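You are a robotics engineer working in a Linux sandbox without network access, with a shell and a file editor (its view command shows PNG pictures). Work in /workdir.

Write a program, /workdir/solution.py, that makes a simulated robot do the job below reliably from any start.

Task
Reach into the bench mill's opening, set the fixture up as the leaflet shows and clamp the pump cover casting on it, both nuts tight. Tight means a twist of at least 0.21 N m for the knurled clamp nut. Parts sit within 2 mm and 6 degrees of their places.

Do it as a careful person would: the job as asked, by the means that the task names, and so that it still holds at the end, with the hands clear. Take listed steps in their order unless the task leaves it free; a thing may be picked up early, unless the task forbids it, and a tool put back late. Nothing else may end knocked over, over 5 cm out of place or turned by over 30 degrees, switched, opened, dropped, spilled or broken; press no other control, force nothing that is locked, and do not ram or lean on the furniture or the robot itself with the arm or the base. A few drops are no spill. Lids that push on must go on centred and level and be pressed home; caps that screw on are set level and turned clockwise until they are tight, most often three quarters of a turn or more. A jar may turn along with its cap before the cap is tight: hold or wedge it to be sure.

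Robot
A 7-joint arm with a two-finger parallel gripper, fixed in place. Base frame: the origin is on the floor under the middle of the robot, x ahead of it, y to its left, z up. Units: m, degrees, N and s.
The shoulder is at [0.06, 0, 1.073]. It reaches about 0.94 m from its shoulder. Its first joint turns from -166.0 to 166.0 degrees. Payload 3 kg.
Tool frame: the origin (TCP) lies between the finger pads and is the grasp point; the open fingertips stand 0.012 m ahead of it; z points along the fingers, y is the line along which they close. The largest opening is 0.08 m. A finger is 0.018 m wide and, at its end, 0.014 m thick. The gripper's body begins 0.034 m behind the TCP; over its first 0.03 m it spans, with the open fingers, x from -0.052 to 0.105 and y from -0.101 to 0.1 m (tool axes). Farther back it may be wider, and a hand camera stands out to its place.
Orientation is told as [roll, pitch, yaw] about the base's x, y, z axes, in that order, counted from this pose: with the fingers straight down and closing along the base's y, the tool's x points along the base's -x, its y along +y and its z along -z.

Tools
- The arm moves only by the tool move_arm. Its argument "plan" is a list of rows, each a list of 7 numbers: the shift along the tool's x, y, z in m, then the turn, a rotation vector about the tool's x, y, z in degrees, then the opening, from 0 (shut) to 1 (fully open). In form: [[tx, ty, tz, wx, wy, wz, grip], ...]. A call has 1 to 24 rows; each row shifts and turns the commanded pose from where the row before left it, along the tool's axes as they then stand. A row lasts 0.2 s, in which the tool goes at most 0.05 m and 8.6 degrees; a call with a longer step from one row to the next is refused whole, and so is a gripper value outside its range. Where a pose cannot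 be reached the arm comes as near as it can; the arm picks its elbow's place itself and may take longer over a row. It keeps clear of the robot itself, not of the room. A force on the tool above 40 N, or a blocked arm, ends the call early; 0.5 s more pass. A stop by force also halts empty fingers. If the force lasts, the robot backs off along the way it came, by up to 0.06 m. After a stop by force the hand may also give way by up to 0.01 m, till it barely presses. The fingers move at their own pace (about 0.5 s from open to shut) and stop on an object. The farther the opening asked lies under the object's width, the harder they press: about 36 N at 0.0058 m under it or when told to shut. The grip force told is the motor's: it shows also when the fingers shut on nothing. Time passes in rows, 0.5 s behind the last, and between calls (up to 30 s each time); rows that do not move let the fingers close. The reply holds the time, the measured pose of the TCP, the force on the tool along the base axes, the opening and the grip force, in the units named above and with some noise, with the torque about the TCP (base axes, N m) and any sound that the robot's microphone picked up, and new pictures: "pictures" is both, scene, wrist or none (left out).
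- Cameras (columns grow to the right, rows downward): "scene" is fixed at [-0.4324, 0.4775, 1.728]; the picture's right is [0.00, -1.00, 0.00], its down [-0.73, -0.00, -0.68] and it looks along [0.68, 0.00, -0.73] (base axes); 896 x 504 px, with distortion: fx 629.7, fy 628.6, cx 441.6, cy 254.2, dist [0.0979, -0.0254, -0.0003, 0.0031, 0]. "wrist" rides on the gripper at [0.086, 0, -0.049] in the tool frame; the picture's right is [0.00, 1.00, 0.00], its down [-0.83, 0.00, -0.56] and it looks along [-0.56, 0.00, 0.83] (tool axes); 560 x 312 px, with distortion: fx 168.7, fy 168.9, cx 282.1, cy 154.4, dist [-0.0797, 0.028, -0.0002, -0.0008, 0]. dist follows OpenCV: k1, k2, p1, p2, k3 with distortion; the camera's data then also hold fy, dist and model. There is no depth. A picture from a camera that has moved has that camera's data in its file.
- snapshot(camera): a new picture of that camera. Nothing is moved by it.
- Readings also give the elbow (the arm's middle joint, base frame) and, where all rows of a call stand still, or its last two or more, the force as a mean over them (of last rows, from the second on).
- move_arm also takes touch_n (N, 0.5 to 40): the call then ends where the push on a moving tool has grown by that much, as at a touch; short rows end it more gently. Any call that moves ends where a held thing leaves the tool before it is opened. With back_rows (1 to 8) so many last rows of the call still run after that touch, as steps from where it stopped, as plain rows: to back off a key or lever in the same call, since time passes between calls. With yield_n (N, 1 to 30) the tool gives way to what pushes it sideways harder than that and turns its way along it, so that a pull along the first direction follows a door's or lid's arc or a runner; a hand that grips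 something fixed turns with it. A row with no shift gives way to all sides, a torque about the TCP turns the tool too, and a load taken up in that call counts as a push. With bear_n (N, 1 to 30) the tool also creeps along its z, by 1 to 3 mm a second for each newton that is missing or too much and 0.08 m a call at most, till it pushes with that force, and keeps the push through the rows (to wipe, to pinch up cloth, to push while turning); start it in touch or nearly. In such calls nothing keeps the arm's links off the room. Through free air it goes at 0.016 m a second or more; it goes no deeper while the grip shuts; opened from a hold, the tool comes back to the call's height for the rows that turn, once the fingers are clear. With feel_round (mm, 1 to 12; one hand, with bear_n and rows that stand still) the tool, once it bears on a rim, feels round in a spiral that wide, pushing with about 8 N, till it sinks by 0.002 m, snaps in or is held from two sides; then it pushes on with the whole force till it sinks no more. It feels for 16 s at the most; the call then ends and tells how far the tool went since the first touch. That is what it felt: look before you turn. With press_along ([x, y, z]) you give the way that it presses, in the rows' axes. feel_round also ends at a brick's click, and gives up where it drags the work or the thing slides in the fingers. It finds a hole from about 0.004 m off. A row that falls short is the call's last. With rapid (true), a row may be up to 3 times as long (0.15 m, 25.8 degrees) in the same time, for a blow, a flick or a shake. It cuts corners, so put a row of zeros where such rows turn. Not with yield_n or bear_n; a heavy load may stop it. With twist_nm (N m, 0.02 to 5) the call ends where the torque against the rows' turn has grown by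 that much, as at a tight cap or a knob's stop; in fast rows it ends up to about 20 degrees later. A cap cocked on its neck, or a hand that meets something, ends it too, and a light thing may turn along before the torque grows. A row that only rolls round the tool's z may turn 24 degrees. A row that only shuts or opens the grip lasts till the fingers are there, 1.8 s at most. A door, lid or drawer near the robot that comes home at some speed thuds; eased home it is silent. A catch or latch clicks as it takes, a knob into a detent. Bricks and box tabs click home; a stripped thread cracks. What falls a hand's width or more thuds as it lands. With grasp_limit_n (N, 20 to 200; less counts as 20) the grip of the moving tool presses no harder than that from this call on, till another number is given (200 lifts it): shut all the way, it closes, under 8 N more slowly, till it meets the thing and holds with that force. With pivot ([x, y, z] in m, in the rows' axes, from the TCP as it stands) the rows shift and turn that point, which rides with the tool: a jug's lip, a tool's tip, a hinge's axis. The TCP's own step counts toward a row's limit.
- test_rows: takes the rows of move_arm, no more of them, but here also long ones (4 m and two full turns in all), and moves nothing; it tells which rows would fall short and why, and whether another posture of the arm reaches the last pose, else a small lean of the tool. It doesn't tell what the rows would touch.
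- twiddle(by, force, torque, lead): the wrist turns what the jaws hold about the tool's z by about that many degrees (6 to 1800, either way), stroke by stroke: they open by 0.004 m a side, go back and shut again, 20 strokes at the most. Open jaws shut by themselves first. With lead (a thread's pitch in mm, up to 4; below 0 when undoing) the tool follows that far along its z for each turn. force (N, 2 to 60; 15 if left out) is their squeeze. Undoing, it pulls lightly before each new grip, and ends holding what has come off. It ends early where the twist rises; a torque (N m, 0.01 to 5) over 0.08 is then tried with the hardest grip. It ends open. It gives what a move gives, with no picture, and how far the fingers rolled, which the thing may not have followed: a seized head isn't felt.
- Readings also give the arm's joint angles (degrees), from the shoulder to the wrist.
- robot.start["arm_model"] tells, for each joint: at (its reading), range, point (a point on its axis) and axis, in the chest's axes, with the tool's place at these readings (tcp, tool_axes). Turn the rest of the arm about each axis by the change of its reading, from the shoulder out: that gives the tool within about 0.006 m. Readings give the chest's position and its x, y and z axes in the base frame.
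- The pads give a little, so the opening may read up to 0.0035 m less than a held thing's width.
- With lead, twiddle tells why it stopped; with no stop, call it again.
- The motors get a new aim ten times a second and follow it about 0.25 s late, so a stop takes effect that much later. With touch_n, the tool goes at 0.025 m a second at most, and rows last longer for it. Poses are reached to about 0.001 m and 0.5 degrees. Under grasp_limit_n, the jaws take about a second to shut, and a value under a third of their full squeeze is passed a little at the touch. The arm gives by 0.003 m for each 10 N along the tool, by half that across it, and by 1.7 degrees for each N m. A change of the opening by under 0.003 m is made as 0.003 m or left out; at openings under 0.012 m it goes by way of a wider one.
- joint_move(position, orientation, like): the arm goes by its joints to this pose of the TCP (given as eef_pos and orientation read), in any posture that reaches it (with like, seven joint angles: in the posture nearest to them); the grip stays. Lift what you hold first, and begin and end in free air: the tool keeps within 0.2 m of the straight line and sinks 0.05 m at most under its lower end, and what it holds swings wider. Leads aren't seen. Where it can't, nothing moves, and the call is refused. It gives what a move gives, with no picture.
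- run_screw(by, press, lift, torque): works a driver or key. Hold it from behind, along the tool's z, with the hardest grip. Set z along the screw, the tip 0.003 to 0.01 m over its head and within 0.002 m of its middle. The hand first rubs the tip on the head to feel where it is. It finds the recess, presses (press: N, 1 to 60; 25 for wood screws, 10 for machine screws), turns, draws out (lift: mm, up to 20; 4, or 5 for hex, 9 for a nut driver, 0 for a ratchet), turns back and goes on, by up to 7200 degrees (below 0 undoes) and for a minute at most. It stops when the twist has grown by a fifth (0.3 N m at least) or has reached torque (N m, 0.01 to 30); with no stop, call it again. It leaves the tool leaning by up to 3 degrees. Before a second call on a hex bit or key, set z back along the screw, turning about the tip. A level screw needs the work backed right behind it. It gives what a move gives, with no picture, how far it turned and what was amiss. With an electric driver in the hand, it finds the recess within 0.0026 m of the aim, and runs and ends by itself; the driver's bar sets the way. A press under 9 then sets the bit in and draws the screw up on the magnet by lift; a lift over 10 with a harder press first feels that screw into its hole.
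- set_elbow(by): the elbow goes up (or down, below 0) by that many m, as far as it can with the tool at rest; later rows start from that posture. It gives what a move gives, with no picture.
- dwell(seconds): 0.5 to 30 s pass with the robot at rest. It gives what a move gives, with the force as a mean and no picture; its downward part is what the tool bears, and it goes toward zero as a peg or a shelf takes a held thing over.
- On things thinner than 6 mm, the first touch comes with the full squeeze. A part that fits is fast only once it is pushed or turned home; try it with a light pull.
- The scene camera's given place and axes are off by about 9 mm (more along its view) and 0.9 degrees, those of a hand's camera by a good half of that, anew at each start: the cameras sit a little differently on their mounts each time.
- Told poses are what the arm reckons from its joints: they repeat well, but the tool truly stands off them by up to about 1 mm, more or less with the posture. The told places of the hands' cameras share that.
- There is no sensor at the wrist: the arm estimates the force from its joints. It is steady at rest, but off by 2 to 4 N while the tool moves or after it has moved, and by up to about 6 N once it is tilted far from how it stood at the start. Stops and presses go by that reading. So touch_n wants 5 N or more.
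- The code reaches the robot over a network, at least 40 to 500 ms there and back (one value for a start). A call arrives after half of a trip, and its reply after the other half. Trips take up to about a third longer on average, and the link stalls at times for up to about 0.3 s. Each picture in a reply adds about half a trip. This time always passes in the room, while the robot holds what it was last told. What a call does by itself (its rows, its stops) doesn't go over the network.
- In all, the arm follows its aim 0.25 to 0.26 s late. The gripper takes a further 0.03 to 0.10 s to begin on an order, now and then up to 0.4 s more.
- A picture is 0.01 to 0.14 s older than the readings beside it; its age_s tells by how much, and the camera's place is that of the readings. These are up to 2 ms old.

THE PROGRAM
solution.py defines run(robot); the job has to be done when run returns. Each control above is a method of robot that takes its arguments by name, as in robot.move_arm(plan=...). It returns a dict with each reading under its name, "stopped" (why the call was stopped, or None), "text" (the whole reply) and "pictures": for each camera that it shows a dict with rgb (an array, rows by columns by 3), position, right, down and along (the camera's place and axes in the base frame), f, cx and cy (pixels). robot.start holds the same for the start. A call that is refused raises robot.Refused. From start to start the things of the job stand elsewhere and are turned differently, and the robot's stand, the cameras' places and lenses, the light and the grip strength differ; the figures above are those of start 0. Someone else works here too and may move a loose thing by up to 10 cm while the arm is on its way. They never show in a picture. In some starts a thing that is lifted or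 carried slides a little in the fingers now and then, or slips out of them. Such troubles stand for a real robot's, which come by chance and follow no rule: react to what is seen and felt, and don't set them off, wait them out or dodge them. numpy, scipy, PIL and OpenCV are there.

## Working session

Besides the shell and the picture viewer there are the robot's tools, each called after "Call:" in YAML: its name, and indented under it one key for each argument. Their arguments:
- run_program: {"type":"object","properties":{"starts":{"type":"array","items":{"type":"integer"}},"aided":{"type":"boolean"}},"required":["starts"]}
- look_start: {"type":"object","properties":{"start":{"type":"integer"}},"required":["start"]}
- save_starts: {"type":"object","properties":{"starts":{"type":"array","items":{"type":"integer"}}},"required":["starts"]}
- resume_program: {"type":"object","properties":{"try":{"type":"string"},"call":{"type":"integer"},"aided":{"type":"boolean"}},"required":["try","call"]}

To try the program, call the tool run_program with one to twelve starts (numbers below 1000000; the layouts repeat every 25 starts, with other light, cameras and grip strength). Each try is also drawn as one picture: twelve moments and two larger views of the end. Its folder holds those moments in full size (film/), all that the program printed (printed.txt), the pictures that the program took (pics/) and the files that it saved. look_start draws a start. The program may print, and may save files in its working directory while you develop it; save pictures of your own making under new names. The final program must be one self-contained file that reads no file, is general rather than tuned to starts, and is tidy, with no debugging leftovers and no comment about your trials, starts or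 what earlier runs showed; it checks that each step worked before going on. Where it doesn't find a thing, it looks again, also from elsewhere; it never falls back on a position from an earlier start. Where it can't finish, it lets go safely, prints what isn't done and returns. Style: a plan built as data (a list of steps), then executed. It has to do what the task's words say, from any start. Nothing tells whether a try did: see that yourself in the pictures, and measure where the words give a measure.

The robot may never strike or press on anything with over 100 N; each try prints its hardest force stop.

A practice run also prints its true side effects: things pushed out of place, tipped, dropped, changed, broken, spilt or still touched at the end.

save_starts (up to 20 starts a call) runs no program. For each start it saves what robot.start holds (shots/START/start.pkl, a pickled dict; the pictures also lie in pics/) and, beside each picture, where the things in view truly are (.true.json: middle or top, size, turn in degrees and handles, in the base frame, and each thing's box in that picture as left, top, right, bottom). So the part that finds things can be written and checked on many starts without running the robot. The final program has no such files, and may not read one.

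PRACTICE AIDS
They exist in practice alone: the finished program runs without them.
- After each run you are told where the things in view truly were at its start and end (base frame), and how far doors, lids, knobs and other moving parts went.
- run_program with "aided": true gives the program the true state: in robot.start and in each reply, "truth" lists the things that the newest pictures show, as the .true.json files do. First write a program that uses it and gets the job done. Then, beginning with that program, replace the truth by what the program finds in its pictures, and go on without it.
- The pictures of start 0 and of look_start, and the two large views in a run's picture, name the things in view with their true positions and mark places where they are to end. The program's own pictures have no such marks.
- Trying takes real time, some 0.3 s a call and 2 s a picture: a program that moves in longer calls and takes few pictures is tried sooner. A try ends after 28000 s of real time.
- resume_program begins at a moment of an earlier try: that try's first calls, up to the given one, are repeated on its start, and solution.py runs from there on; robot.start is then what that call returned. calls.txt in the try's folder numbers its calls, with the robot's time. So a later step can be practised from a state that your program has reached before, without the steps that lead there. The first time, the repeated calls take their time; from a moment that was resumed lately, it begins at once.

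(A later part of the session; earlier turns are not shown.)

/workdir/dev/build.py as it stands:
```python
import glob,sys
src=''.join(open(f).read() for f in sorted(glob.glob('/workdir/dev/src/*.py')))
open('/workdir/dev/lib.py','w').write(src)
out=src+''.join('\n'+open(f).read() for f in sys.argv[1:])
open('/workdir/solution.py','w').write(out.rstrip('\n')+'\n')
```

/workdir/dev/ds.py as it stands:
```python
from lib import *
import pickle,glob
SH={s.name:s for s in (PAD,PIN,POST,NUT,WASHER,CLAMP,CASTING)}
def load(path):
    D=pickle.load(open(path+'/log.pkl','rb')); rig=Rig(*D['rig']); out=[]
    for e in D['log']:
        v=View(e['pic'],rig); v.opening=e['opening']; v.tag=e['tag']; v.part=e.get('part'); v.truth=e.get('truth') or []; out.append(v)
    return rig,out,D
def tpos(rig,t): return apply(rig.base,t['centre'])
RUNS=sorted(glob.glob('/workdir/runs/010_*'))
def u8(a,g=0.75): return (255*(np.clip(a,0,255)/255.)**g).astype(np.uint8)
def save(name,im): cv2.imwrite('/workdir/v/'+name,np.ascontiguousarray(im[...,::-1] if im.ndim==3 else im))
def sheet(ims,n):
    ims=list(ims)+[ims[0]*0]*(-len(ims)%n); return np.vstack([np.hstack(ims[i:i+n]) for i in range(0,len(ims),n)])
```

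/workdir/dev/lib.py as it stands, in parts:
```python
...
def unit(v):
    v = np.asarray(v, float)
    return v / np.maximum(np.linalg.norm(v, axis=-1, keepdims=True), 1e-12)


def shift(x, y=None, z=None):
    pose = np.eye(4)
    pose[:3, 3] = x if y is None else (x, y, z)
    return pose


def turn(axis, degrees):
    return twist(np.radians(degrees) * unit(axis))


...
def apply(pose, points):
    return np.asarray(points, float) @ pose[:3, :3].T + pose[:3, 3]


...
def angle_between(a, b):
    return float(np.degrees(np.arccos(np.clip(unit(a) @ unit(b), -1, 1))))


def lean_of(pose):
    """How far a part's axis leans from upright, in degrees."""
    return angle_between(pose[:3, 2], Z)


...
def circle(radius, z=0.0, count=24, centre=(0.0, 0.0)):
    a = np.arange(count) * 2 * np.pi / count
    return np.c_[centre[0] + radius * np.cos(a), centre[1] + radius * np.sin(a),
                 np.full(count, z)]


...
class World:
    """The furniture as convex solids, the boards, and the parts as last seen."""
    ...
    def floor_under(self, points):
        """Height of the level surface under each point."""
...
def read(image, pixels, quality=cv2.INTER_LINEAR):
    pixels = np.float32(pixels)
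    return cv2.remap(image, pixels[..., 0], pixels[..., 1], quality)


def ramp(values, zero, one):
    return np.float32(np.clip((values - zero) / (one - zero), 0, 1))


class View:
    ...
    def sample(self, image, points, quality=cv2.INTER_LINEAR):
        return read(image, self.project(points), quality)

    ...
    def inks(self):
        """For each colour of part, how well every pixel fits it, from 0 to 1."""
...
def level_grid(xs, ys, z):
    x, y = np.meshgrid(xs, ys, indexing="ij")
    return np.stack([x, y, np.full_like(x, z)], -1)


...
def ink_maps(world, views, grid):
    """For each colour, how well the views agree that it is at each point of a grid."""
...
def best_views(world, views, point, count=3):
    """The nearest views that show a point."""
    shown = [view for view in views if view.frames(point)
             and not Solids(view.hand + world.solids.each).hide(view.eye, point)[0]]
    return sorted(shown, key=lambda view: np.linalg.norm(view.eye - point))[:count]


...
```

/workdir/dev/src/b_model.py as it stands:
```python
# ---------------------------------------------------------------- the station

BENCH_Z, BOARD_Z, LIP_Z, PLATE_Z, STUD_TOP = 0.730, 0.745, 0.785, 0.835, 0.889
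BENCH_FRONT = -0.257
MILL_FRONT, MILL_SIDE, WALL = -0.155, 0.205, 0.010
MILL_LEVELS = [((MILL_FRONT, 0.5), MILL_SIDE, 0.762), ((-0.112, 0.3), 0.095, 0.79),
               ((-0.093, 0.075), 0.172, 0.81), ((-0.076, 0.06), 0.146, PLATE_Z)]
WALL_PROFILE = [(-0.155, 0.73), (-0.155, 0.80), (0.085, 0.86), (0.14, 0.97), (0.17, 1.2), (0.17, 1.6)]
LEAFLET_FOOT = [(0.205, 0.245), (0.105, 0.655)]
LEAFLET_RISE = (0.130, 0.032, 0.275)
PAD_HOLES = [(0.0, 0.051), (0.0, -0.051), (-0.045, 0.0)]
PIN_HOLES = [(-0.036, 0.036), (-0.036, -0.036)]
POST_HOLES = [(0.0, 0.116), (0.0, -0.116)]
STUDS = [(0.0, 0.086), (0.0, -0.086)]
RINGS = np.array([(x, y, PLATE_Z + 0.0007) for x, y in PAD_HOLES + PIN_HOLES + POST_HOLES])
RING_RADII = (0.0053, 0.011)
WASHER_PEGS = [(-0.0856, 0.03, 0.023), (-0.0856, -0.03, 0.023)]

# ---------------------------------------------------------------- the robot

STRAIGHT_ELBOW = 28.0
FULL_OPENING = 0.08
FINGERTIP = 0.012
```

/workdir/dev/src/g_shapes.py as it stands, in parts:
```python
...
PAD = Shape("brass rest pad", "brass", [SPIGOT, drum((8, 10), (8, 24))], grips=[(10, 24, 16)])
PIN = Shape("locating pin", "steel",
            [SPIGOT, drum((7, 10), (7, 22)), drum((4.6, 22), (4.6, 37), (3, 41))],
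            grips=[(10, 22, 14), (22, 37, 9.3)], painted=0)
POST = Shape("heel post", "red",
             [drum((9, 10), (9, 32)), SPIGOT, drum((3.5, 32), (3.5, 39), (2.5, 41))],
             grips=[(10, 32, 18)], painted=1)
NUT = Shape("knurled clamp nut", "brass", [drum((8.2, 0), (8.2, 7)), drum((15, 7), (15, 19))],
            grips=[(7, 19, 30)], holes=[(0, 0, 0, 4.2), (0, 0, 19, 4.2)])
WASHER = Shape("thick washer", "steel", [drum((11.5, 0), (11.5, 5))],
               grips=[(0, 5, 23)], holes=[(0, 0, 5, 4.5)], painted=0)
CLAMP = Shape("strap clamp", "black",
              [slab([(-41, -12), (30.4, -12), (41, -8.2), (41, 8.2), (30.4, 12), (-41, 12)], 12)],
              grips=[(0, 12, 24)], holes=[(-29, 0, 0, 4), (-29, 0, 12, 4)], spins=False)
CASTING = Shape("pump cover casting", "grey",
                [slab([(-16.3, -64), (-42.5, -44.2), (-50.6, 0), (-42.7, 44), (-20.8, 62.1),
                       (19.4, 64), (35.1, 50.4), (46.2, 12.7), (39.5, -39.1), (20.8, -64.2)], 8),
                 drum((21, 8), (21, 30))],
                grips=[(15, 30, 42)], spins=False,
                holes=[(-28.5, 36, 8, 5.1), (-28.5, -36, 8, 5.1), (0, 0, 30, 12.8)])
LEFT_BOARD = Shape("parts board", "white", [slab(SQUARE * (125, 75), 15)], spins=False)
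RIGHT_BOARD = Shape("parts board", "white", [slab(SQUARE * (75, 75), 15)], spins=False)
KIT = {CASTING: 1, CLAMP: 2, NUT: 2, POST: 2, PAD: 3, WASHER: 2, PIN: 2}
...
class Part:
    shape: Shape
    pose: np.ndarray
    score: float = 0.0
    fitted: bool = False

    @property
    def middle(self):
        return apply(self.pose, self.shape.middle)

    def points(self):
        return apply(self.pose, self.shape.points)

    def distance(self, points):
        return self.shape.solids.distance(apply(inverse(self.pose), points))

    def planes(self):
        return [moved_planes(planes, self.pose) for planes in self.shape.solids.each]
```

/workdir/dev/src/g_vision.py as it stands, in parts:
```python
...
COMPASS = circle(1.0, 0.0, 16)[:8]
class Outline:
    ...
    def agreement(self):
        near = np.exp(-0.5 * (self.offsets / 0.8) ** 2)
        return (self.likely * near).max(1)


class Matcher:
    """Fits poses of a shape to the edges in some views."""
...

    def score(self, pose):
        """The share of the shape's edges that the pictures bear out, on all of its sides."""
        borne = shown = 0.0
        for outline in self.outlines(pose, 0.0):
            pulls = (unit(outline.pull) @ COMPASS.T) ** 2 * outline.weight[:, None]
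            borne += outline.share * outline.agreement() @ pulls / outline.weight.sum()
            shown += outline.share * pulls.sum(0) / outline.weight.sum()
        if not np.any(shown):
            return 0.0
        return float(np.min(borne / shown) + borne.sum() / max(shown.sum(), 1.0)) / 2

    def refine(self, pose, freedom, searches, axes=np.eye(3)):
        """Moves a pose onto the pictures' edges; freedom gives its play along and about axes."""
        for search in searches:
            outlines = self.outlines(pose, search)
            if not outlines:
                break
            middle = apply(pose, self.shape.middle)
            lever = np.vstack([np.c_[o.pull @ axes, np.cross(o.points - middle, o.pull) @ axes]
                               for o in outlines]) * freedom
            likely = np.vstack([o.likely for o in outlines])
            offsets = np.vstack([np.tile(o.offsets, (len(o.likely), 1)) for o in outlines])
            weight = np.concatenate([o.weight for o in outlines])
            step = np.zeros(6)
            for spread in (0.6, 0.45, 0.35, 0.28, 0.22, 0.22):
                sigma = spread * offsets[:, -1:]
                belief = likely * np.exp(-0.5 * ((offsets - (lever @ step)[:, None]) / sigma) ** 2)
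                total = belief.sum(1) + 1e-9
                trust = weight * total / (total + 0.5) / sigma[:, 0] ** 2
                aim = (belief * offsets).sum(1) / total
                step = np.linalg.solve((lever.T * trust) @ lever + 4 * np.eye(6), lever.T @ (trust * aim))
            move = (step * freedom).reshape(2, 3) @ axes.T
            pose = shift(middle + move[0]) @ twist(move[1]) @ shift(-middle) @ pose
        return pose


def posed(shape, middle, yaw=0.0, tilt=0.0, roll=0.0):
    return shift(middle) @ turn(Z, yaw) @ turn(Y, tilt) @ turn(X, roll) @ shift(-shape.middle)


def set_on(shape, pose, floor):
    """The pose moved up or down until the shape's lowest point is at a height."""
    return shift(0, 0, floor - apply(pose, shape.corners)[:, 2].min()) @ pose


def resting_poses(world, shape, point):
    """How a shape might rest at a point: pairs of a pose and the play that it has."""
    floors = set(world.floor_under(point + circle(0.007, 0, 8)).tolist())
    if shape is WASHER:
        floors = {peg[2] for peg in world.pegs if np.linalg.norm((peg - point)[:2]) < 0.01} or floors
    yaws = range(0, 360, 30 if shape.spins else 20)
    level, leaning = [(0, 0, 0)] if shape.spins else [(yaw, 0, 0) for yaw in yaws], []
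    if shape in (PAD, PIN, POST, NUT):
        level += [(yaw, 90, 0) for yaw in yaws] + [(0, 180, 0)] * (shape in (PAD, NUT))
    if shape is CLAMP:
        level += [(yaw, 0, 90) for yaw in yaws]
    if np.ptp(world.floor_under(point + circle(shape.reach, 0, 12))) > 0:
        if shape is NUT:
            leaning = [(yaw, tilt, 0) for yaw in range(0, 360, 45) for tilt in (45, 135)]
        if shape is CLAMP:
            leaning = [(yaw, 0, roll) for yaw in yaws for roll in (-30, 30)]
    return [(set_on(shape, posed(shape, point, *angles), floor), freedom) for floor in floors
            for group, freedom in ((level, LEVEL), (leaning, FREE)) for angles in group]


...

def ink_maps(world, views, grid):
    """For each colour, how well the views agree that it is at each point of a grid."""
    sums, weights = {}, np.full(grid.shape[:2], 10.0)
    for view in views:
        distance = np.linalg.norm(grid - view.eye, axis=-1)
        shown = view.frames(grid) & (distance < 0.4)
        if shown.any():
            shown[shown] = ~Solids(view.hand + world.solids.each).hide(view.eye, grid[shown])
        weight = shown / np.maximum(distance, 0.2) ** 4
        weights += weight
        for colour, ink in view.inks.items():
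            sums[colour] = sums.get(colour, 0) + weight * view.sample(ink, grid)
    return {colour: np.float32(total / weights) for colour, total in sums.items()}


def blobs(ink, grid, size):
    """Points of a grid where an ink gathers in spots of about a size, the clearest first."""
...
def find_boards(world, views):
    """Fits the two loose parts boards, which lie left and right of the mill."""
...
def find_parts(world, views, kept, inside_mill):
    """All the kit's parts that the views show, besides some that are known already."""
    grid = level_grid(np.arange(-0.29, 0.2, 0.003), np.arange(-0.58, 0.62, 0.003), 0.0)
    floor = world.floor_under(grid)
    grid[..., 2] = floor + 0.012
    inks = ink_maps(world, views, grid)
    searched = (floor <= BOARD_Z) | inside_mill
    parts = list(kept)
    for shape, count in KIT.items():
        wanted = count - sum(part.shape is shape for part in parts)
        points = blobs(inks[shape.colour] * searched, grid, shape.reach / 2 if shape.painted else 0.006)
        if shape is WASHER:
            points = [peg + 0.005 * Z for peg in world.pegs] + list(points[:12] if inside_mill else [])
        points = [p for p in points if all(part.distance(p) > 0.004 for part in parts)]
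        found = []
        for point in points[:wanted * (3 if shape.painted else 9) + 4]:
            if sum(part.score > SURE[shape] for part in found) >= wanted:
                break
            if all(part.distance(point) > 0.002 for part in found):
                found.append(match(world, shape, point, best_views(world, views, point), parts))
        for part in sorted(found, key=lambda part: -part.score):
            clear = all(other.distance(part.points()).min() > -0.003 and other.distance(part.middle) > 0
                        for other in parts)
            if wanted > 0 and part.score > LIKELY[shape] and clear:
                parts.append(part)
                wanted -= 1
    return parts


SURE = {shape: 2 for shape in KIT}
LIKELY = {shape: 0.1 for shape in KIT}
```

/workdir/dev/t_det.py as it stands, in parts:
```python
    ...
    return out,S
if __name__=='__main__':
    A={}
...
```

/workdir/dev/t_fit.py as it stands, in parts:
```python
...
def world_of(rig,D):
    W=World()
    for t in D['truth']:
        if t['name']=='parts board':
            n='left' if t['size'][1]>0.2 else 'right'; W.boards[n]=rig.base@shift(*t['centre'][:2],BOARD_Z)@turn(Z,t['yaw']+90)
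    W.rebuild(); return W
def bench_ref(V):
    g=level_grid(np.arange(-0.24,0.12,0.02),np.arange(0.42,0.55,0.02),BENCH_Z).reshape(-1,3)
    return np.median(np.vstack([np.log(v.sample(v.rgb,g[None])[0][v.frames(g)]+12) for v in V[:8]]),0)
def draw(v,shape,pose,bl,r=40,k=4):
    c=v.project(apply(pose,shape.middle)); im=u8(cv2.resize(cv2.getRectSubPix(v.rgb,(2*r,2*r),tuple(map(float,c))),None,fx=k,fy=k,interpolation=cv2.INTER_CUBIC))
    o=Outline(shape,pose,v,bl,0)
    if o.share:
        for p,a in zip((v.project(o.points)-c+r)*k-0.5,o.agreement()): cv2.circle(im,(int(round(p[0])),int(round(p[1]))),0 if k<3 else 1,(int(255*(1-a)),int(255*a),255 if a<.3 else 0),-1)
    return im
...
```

View /workdir/v/a.png

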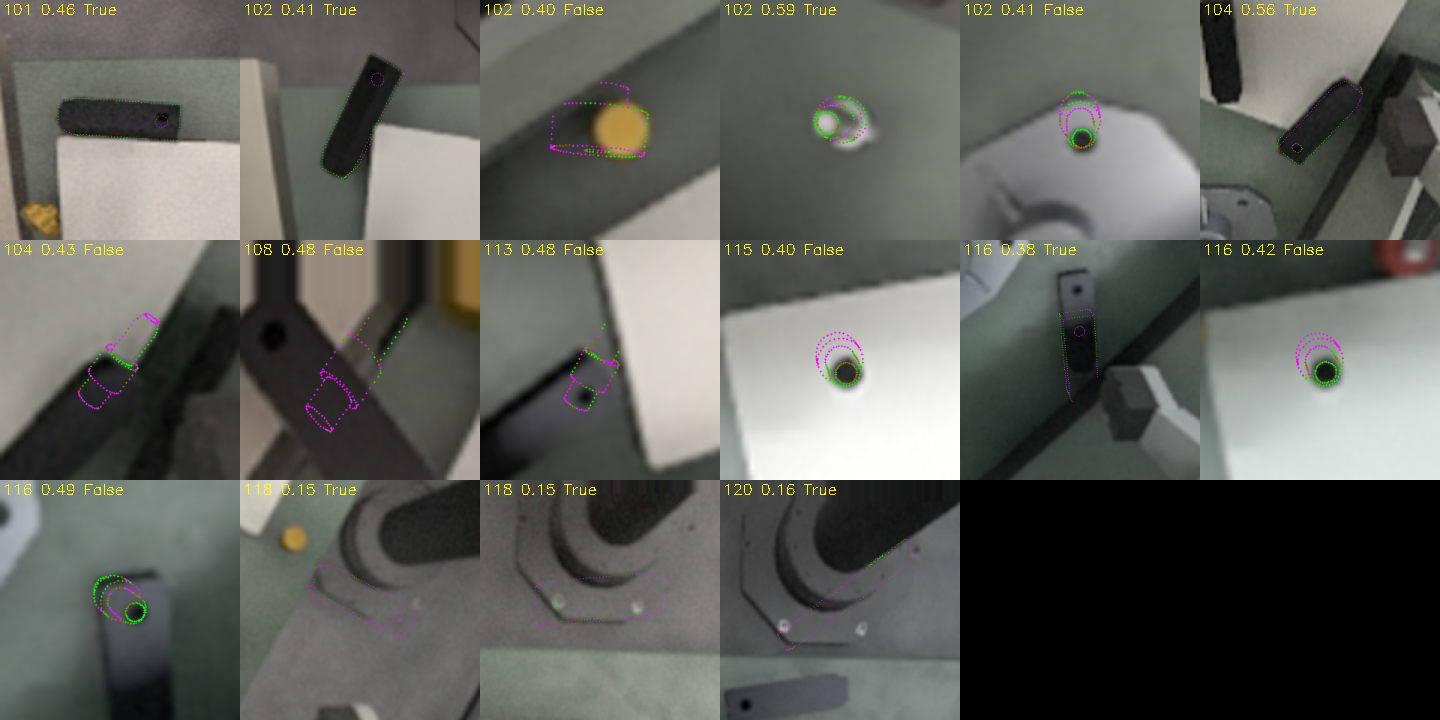

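```bash
cd /workdir/dev; python - <<'EOF'
s=open('src/g_vision.py').read()
a=s.index("    def score(self, pose):"); b=s.index("    def refine(")
s=s[:a]+'''    def score(self, pose):
        """The share of the shape's edges that the pictures bear out, on all of its sides."""
        outlines = self.outlines(pose, 0.0)
        if not outlines:
            return 0.0
        shares = np.array([o.share for o in outlines])
        pulls = [(unit(o.pull) @ COMPASS.T) ** 2 * o.weight[:, None] / o.weight.sum() for o in outlines]
        borne = np.array([o.agreement() @ p for o, p in zip(outlines, pulls)])
        shown = np.array([p.sum(0) for p in pulls])
        weakest_side = np.min(shares @ borne / (shares @ shown))
        each_view = np.exp(np.average(np.log(borne.sum(1) / shown.sum(1) + 0.01), weights=shares))
        return float((weakest_side + each_view) / 2 * min(1.0, shares.sum() / 0.6))

'''+s[b:]
a=s.index("def resting_poses"); b=s.index("def ink_maps")
s=s[:a]+'''def uneven(world, point, radius, others=()):
    """Whether anything near a point could keep a part from resting level."""
    around = np.vstack([point + circle(radius * k, 0, 16) for k in (0.5, 1.0)])
    return bool(np.ptp(world.floor_under(around)) > 0 or np.ptp(around[:, 1] < BENCH_RIGHT - 0.005, 0)
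                or any(part.distance(around).min() < 0.002 for part in others))


def resting_poses(world, shape, point):
    """How a shape might rest at a point: pairs of a pose and the play that it has."""
    floors = set(world.floor_under(point + circle(0.007, 0, 8)).tolist())
    if shape is WASHER:
        floors = {peg[2] for peg in world.pegs if np.linalg.norm((peg - point)[:2]) < 0.01} or floors
    yaws = range(0, 360, 30 if shape.spins else 20)
    level, leaning = [(0, 0, 0)] if shape.spins else [(yaw, 0, 0) for yaw in yaws], []
    if shape in (PAD, PIN, POST, NUT):
        level += [(yaw, 90, 0) for yaw in yaws] + [(0, 180, 0)] * (shape in (PAD, NUT))
    if shape is CLAMP:
        level += [(yaw, 0, 90) for yaw in yaws]
    if shape is NUT and uneven(world, point, shape.reach):
        leaning = [(yaw, tilt, 0) for yaw in range(0, 360, 45) for tilt in (45, 135)]
    if shape is CLAMP and uneven(world, point, shape.reach):
        leaning = [(yaw, 0, roll) for yaw in yaws for roll in (-35, 35)]
    return [(set_on(shape, posed(shape, point, *angles), floor), freedom) for floor in floors
            for group, freedom in ((level, LEVEL), (leaning, FREE)) for angles in group]


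def match(world, shape, point, views, others=()):
    """The part of a shape that best explains the pictures near a point."""
    matcher = Matcher(world, shape, views, [part for part in others if part.distance(point) < 0.08])
    wide = max(0.007, shape.reach / 2.5)
    trials = [(matcher.refine(pose, freedom, [wide, wide / 2]), freedom)
              for pose, freedom in resting_poses(world, shape, point)]
    trials.sort(key=lambda trial: -matcher.score(trial[0]))
    found = []
    for pose, freedom in trials[:4]:
        pose = matcher.refine(pose, freedom, [wide, 0.003, 0.0])
        if freedom is LEVEL:
            found.append(Part(shape, pose, matcher.score(pose), level=True))
        if shape is not WASHER and uneven(world, apply(pose, shape.middle), shape.reach, others):
            pose = matcher.refine(pose, FREE, [0.006, 0.003, 0.0, 0.0])
            afloat = abs(world.distance(apply(pose, shape.points)).min())
            found.append(Part(shape, pose, matcher.score(pose) - 20 * max(0, afloat - 0.003)))
    best = max(found, key=lambda part: part.score)
    plain = [part for part in found if part.level and (part.score > best.score - 0.03 or (
        np.linalg.norm(part.middle - best.middle) < 0.0025
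        and angle_between(part.pose[:, 2], best.pose[:, 2]) < 3.5))]
    return max(plain, key=lambda part: part.score, default=best)


'''+s[b:]
s=s.replace("np.ptp(around[:, 1] < BENCH_RIGHT - 0.005, 0)\n","abs(point[1] - BENCH_RIGHT) < radius\n")
s=s.replace("    searched = (floor <= BOARD_Z) | inside_mill\n","    searched = ((floor <= BOARD_Z) | inside_mill) & (grid[..., 0] > BENCH_FRONT)\n")
s=s.replace('''        points = blobs(inks[shape.colour] * searched, grid, shape.reach / 2 if shape.painted else 0.006)''','''        points = blobs(inks[shape.colour] * searched, grid, shape.reach / 2.5 if shape.painted else 0.006)''')
s=s.replace("wanted * (3 if shape.painted else 9) + 4","wanted * (5 if shape.painted else 12) + 2")
s=s.replace("SURE = {shape: 2 for shape in KIT}","SURE = {shape: 0.5 if shape.painted else 2 for shape in KIT}")
open('src/g_vision.py','w').write(s)
s=open('src/g_shapes.py').read().replace("    fitted: bool = False","    level: bool = False\n    fitted: bool = False"); open('src/g_shapes.py','w').write(s)
s=open('src/b_model.py').read().replace("BENCH_FRONT = -0.257","BENCH_FRONT, BENCH_RIGHT = -0.257, -0.43"); open('src/b_model.py','w').write(s)
s=open('t_fit.py').read().replace("n='left' if t['size'][1]>0.2 else 'right'; W.boards[n]=rig.base@shift(*t['centre'][:2],BOARD_Z)@turn(Z,t['yaw']+90)","W.boards.append(Part(LEFT_BOARD if t['size'][1]>0.2 else RIGHT_BOARD,rig.base@shift(*t['centre'][:2],BENCH_Z)@turn(Z,t['yaw']+90)))"); open('t_fit.py','w').write(s)
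EOF
python build.py; cat > t_near.py <<'EOF'
from t_fit import *
from multiprocessing import Pool
cv2.setNumThreads(1)
def one(r):
    rig,V,D=load(r); rig.bench_colour=bench_ref(V); W=World(); find_boards(W,[v for v in V if v.tag=='survey']); out=[];S={};ims=[]; rng=np.random.default_rng(0)
    for i,v in enumerate(V):
        if v.tag!='near': continue
        vs=[v]+([V[i+1]] if i+1<len(V) and V[i+1].tag=='near2' else []); t=v.part; s=SH[t['name']]
        if not any(u['name']==t['name'] and np.linalg.norm(np.subtract(u['centre'],t['centre']))<0.002 for u in vs[-1].truth): continue
        p=tpos(rig,t); P=match(W,s,p+rng.normal(0,0.002,3),vs); d=np.linalg.norm(P.middle-p); S.setdefault(s.name,[]).append(P.score)
        if t['tilt'] not in(0,90,180) or not P.level or d>0.004 or abs(lean_of(P.pose)-t['tilt'])>3:
            out.append(f"{r[-3:]} {s.name} d={d*1e3:.1f} sc={P.score:.2f} lean {lean_of(P.pose):.0f} vs {t['tilt']} level {P.level}")
            if d>0.004 or abs(lean_of(P.pose)-t['tilt'])>3:
                ims+=[cv2.resize(draw(u,s,P.pose,b,*((80,2) if s in(CLAMP,CASTING) else (32,5))),(240,240),interpolation=cv2.INTER_AREA) for u,b in zip(vs,Matcher(W,s,vs).blockers)]
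        if s is WASHER:
            b=W.boards[0]
        if s is PIN:
            for q in [apply(W.boards[0].pose,c) for c in ((0.125,0.075,0.02),(-0.125,0.075,0.02),(0.125,-0.075,0.02),(-0.125,-0.075,0.02),(0.035,0.03,0.02),(-0.025,0.03,0.02))]:
                if 0.03<np.linalg.norm(q-p)<0.08: S.setdefault('falsepin',[]).append(-match(W,s,q,vs).score)
    S['ims']=ims
    return out,S
if __name__=='__main__':
    A={}
    with Pool(2) as pool:
        for out,S in pool.imap(one,RUNS):
            for o in out: print(o)
            for k in S: A.setdefault(k,[]).extend(S[k])
    ims=A.pop('ims'); ims and save('b.png',sheet(ims[:24],6))
    for k,a in A.items(): print(k,np.sort(a)[:5].round(2),np.median(a).round(2))
EOF
export OMP_NUM_THREADS=1 OPENBLAS_NUM_THREADS=1; python t_det.py; python t_near.py
```

```text
101 1+12s n=14 boards 0.76/2 0.61/1
    strap clamp [-0.216 -0.353  0.74 ] d=3 sc=0.58 lean 11 vs 42
102 1+11s n=14 boards 0.69/1 0.56/1
104 1+12s n=14 boards 0.79/0 0.81/1
    strap clamp [-0.085 -0.249  0.752] d=2 sc=0.69 lean 11 vs 0
107 1+23s n=14 boards 0.66/1 0.59/1
    locating pin [0.033 0.248 0.737] d=101 sc=0.46 lean 90 vs 0
108 1+20s n=14 boards 0.73/1 0.65/0
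109 1+17s n=14 boards 0.71/1 0.59/1
113 1+11s n=14 boards 0.67/2 0.68/2
115 1+12s n=14 boards 0.73/0 0.65/1
    locating pin [0.005 0.273 0.742] d=268 sc=0.56 lean 13 vs 0
116 1+11s n=14 boards 0.71/2 0.63/2
118 1+15s n=14 boards 0.65/1 0.52/1
    strap clamp [0.185 0.322 0.736] d=625 sc=0.34 lean 0 vs 23
    locating pin [0.026 0.23  0.763] d=13 sc=0.57 lean 6 vs 0
    locating pin [0.038 0.244 0.737] d=23 sc=0.50 lean 90 vs 0
120 1+11s n=14 boards 0.74/1 0.58/1
    locating pin [0.042 0.255 0.737] d=253 sc=0.43 lean 90 vs 0
123 1+19s n=14 boards 0.67/1 0.55/0
    locating pin [0.019 0.261 0.737] d=42 sc=0.40 lean 90 vs 90
    locating pin [0.019 0.39  0.737] d=156 sc=0.37 lean 90 vs 0
pump cover casting true [0.59 0.62 0.64 0.65 0.67] 0.69 false [] 12
strap clamp true [0.45 0.46 0.48 0.48 0.49] 0.6 false [0.37 0.34 0.33 0.31 0.28 0.27] 73
knurled clamp nut true [0.53 0.54 0.59 0.64 0.65] 0.72 false [0.38 0.36 0.36 0.33 0.32 0.32] 55
heel post true [0.54 0.54 0.55 0.55 0.56] 0.61 false [] 24
brass rest pad true [0.34 0.51 0.54 0.57 0.6 ] 0.71 false [0.19 0.1  0.03] 39
thick washer true [0.33 0.49 0.53 0.54 0.54] 0.6 false [] 24
locating pin true [0.51 0.53 0.53 0.53 0.54] 0.58 false [0.56 0.51 0.51 0.5  0.5  0.5 ] 306
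101 strap clamp d=0.9 sc=0.53 lean 42 vs 42 level False
101 knurled clamp nut d=1.1 sc=0.65 lean 47 vs 49 level False
102 knurled clamp nut d=1.1 sc=0.72 lean 4 vs 0 level False
102 strap clamp d=0.4 sc=0.59 lean 41 vs 42 level False
107 brass rest pad d=1.8 sc=0.55 lean 85 vs 90 level False
108 strap clamp d=0.4 sc=0.66 lean 11 vs 11 level False
109 brass rest pad d=3.0 sc=0.80 lean 3 vs 0 level False
109 knurled clamp nut d=0.6 sc=0.67 lean 63 vs 61 level False
109 strap clamp d=0.3 sc=0.59 lean 17 vs 17 level False
113 knurled clamp nut d=2.2 sc=0.79 lean 22 vs 24 level False
115 strap clamp d=1.0 sc=0.67 lean 18 vs 18 level False
116 brass rest pad d=1.6 sc=0.72 lean 6 vs 4 level False
116 brass rest pad d=1.3 sc=0.63 lean 3 vs 4 level False
118 strap clamp d=1.8 sc=0.45 lean 21 vs 23 level False
118 knurled clamp nut d=0.6 sc=0.59 lean 61 vs 60 level False
123 locating pin d=2.6 sc=0.43 lean 105 vs 90 level False
123 knurled clamp nut d=0.8 sc=0.68 lean 4 vs 0 level False
123 strap clamp d=0.8 sc=0.58 lean 37 vs 36 level False
locating pin [0.4  0.42 0.42 0.43 0.46] 0.51
brass rest pad [0.53 0.55 0.56 0.6  0.61] 0.69
heel post [0.46 0.48 0.51 0.51 0.54] 0.63
thick washer [0.36 0.44 0.44 0.49 0.49] 0.59
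strap clamp [0.44 0.45 0.5  0.51 0.52] 0.6
knurled clamp nut [0.55 0.57 0.59 0.59 0.63] 0.7
pump cover casting [0.47 0.5  0.5  0.53 0.6 ] 0.6
falsepin [-0.28 -0.26 -0.26 -0.26 -0.25] -0.24
```

```bash
cd /workdir/dev; cat > t_pin.py <<'EOF'
from t_fit import *
from multiprocessing import Pool
cv2.setNumThreads(1)
def one(r):
    rig,V,D=load(r); rig.bench_colour=bench_ref(V); W=World(); vs=[v for v in V if v.tag=='survey']; find_boards(W,vs)
    T={(t['name'],tuple(np.round(t['centre'],2))):t for v in vs for t in v.truth}
    grid = level_grid(np.arange(-0.29, 0.2, 0.003), np.arange(-0.58, 0.62, 0.003), 0.0); floor = W.floor_under(grid); grid[..., 2] = floor + 0.012
    ink=ink_maps(W,vs,grid); m=ink['steel']*((floor<=BOARD_Z)&(grid[...,0]>BENCH_FRONT)); pts=blobs(m,grid,0.006)
    oth=[tpos(rig,t) for t in T.values() if t['name'] in SH and 'pin' not in t['name']]; rad=[SH[t['name']].reach for t in T.values() if t['name'] in SH and 'pin' not in t['name']]
    pts=np.array([p for p in pts if (np.linalg.norm((oth-p)[:,:2],axis=1)>np.array(rad)*0.9).all()])
    out=[];ims=[]
    for t in T.values():
        if 'pin' in t['name']:
            p=tpos(rig,t); d=np.linalg.norm((pts-p)[:,:2],axis=1); k=int(d.argmin()); bv=best_views(W,vs,p); P=match(W,PIN,p,bv); Q=match(W,PIN,pts[k],bv)
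            out.append(f'{r[-3:]} rank {k}/{len(pts)} d={d[k]*1e3:.0f} views {len(bv)} sc {P.score:.2f} {Q.score:.2f} tilt {t["tilt"]}')
            if k>6 or d[k]>0.007 or Q.score<0.5:
                row=[cv2.resize(draw(u,PIN,P.pose,b,32,5),(200,200),interpolation=cv2.INTER_AREA) for u,b in zip(bv,Matcher(W,PIN,bv).blockers)]
                i,j=np.round((p[:2]-grid[0,0,:2])/0.003).astype(int); a=np.pad(m,20)[i:i+41,j:j+41]
                row+=[row[0]*0]*(3-len(row))+[cv2.resize(np.dstack([u8(a*255,1)]*3),(200,200),interpolation=cv2.INTER_NEAREST)]; cv2.putText(row[0],r[-3:],(2,14),0,0.5,(255,255,0),1); ims+=row
    return out,ims
if __name__=='__main__':
    I=[]
    with Pool(2) as pool:
        for out,ims in pool.imap(one,RUNS): print(' | '.join(out)); I+=ims
    save('a.png',sheet(I[:40],8))
EOF
export OMP_NUM_THREADS=1 OPENBLAS_NUM_THREADS=1; python t_pin.py
```

```text
101 rank 10/102 d=4 views 3 sc 0.53 0.53 tilt 0 | 101 rank 0/102 d=2 views 3 sc 0.65 0.64 tilt 0
102 rank 13/114 d=4 views 3 sc 0.56 0.56 tilt 0 | 102 rank 15/114 d=6 views 3 sc 0.62 0.62 tilt 0
104 rank 13/92 d=3 views 3 sc 0.53 0.53 tilt 0 | 104 rank 9/92 d=4 views 2 sc 0.65 0.65 tilt 0
107 rank 7/76 d=3 views 3 sc 0.58 0.58 tilt 0 | 107 rank 3/76 d=1 views 2 sc 0.44 0.44 tilt 0
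108 rank 14/109 d=4 views 3 sc 0.62 0.62 tilt 0 | 108 rank 20/109 d=4 views 3 sc 0.59 0.59 tilt 0
109 rank 5/76 d=3 views 3 sc 0.50 0.51 tilt 0 | 109 rank 8/76 d=1 views 3 sc 0.61 0.61 tilt 0
113 rank 19/92 d=8 views 3 sc 0.63 0.63 tilt 0 | 113 rank 21/92 d=5 views 3 sc 0.61 0.61 tilt 0
115 rank 11/102 d=6 views 1 sc 0.51 0.32 tilt 0 | 115 rank 12/102 d=7 views 2 sc 0.70 0.70 tilt 0
116 rank 15/118 d=8 views 3 sc 0.62 0.61 tilt 0 | 116 rank 22/118 d=3 views 2 sc 0.52 0.52 tilt 0
118 rank 8/86 d=5 views 3 sc 0.47 0.47 tilt 0 | 118 rank 3/86 d=2 views 1 sc 0.57 0.57 tilt 0
120 rank 7/102 d=4 views 2 sc 0.54 0.54 tilt 0 | 120 rank 19/102 d=14 views 3 sc 0.30 0.27 tilt 90
123 rank 4/87 d=15 views 2 sc 0.32 0.32 tilt 90 | 123 rank 3/87 d=7 views 2 sc 0.36 0.35 tilt 0
```

View /workdir/v/a.png

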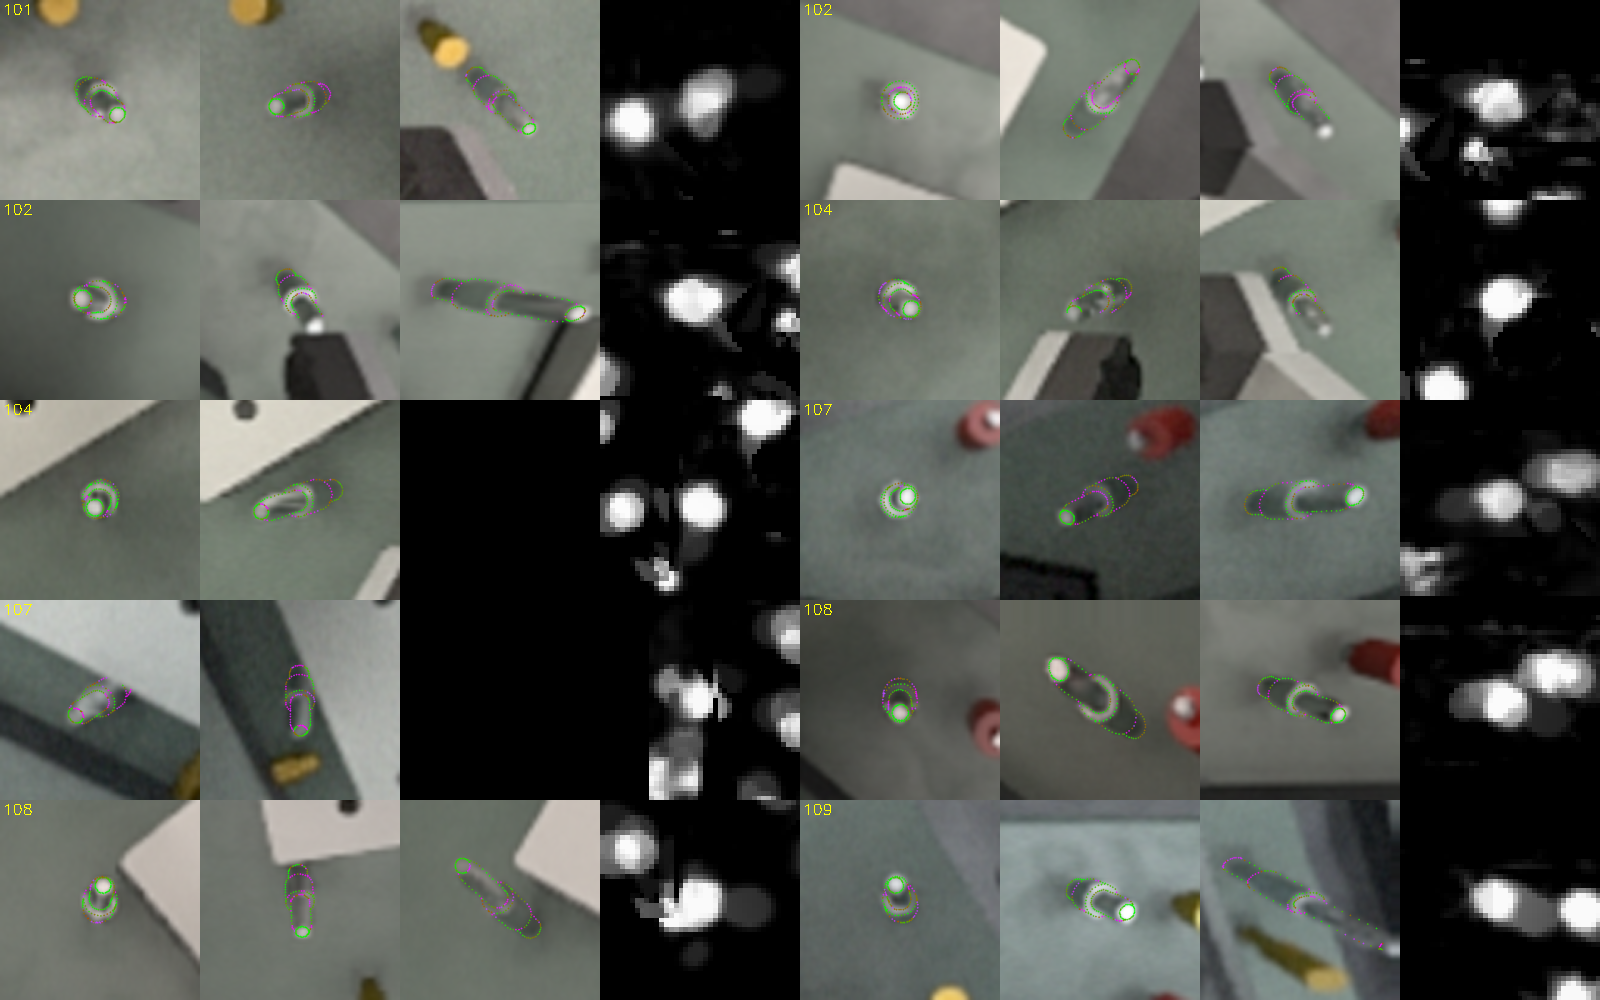

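```bash
cd /workdir/dev; cat > t_pin2.py <<'EOF'
from t_fit import *
from multiprocessing import Pool
cv2.setNumThreads(1)
def variants(v):
    s=np.sqrt(v.rgb+10); sm=cv2.GaussianBlur(s,(0,0),0.8)
    med=np.sqrt(np.float32(cv2.medianBlur(v.rgb.astype(np.uint8),25))+10)
    d=sm-med; other=cv2.dilate(np.maximum(v.inks['brass'],v.inks['red']),np.ones((9,9)))
    c=v.inks['steel']; cb=cv2.dilate(c,np.ones((7,7)))
    an=ramp(np.linalg.norm(d,axis=2),0.4,2.0); br=ramp(d.mean(2),0.2,1.2)
    ng=ramp((d[...,0]+d[...,2])/2-d[...,1],0.05,0.3)
    blk=cv2.dilate(v.inks['black'],np.ones((5,5)))
    return dict(c=c*(1-other),an=an*cb*(1-other),anb=an*cb*(1-other)*(1-blk),br=br*cb*(1-other),mix=(c+2*np.maximum(br,0.5*an)*cb)/3*(1-other),ng=(ng+br)/2*cb*(1-other))
def one(r):
    rig,V,D=load(r); rig.bench_colour=bench_ref(V); W=World(); vs=[v for v in V if v.tag=='survey']; find_boards(W,vs)
    T={(t['name'],tuple(np.round(t['centre'],2))):t for v in vs for t in v.truth}
    g=level_grid(np.arange(-0.125,0.125,0.0005),np.arange(-0.075,0.075,0.0005),0.015); v=best_views(W,vs,W.boards[0].middle)[0]
    im=cv2.GaussianBlur(v.sample(v.rgb,apply(W.boards[0].pose,g)).mean(2),(0,0),4); H=g[(im==ndimage.minimum_filter(im,31))&(im<0.5*np.median(im))&(abs(g[...,1])<0.06)&(abs(g[...,0])<0.11)][:,:2]
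    holes=apply(W.boards[0].pose,[(x,y,0.027) for x,y in [(-0.0255,0.03),(-0.0255,-0.03),(0.034,0.03),(0.034,-0.03),(0.094,0),(0.094,0.045),(0.094,-0.045)]])
    grid = level_grid(np.arange(-0.29, 0.2, 0.003), np.arange(-0.58, 0.62, 0.003), 0.0); floor = W.floor_under(grid); grid[..., 2] = floor + 0.012
    for v in vs: v.inks=variants(v)
    ink=ink_maps(W,vs,grid); R={}
    oth=[tpos(rig,t) for t in T.values() if t['name'] in SH and 'pin' not in t['name']]+list(holes); rad=[SH[t['name']].reach for t in T.values() if t['name'] in SH and 'pin' not in t['name']]+[0.009]*7
    for k in ink:
        m=ink[k]*((floor<=BOARD_Z)&(grid[...,0]>BENCH_FRONT)); pts=blobs(m,grid,0.009)
        pts=np.array([p for p in pts if (np.linalg.norm((oth-p)[:,:2],axis=1)>np.array(rad)*0.9).all()]).reshape(-1,3)
        for t in T.values():
            if 'pin' in t['name']:
                d=np.linalg.norm((pts-tpos(rig,t))[:,:2],axis=1); j=np.flatnonzero(d<0.016); R.setdefault(k,[]).append(f'{j[0]}/{d[j[0]]*1e3:.0f}' if len(j) else 'X')
    return R,H
if __name__=='__main__':
    A={}
    with Pool(2) as pool:
        for i,(R,H) in enumerate(pool.imap(one,RUNS)):
            if i in(2,3,4): print((H*1e3).round(1).tolist())
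            for k in R: A.setdefault(k,[]).extend(R[k])
    for k in A: print(k,' '.join(A[k]))
EOF
export OMP_NUM_THREADS=1 OPENBLAS_NUM_THREADS=1; python t_pin2.py
```

```text
multiprocessing.pool.RemoteTraceback: 
"""
Traceback (most recent call last):
  File "/workdir/dev/t_pin2.py", line 16, in one
    g=level_grid(np.arange(-0.125,0.125,0.0005),np.arange(-0.075,0.075,0.0005),0.015); v=best_views(W,vs,W.boards[0].middle)[0]
                                                                                         ~~~~~~~~~~~~~~~~~~~~~~~~~~~~~~~~~~~^^^
IndexError: list index out of range
"""

The above exception was the direct cause of the following exception:

Traceback (most recent call last):
  File "/workdir/dev/t_pin2.py", line 33, in <module>
    for i,(R,H) in enumerate(pool.imap(one,RUNS)):
                   ~~~~~~~~~^^^^^^^^^^^^^^^^^^^^^
IndexError: list index out of range
```

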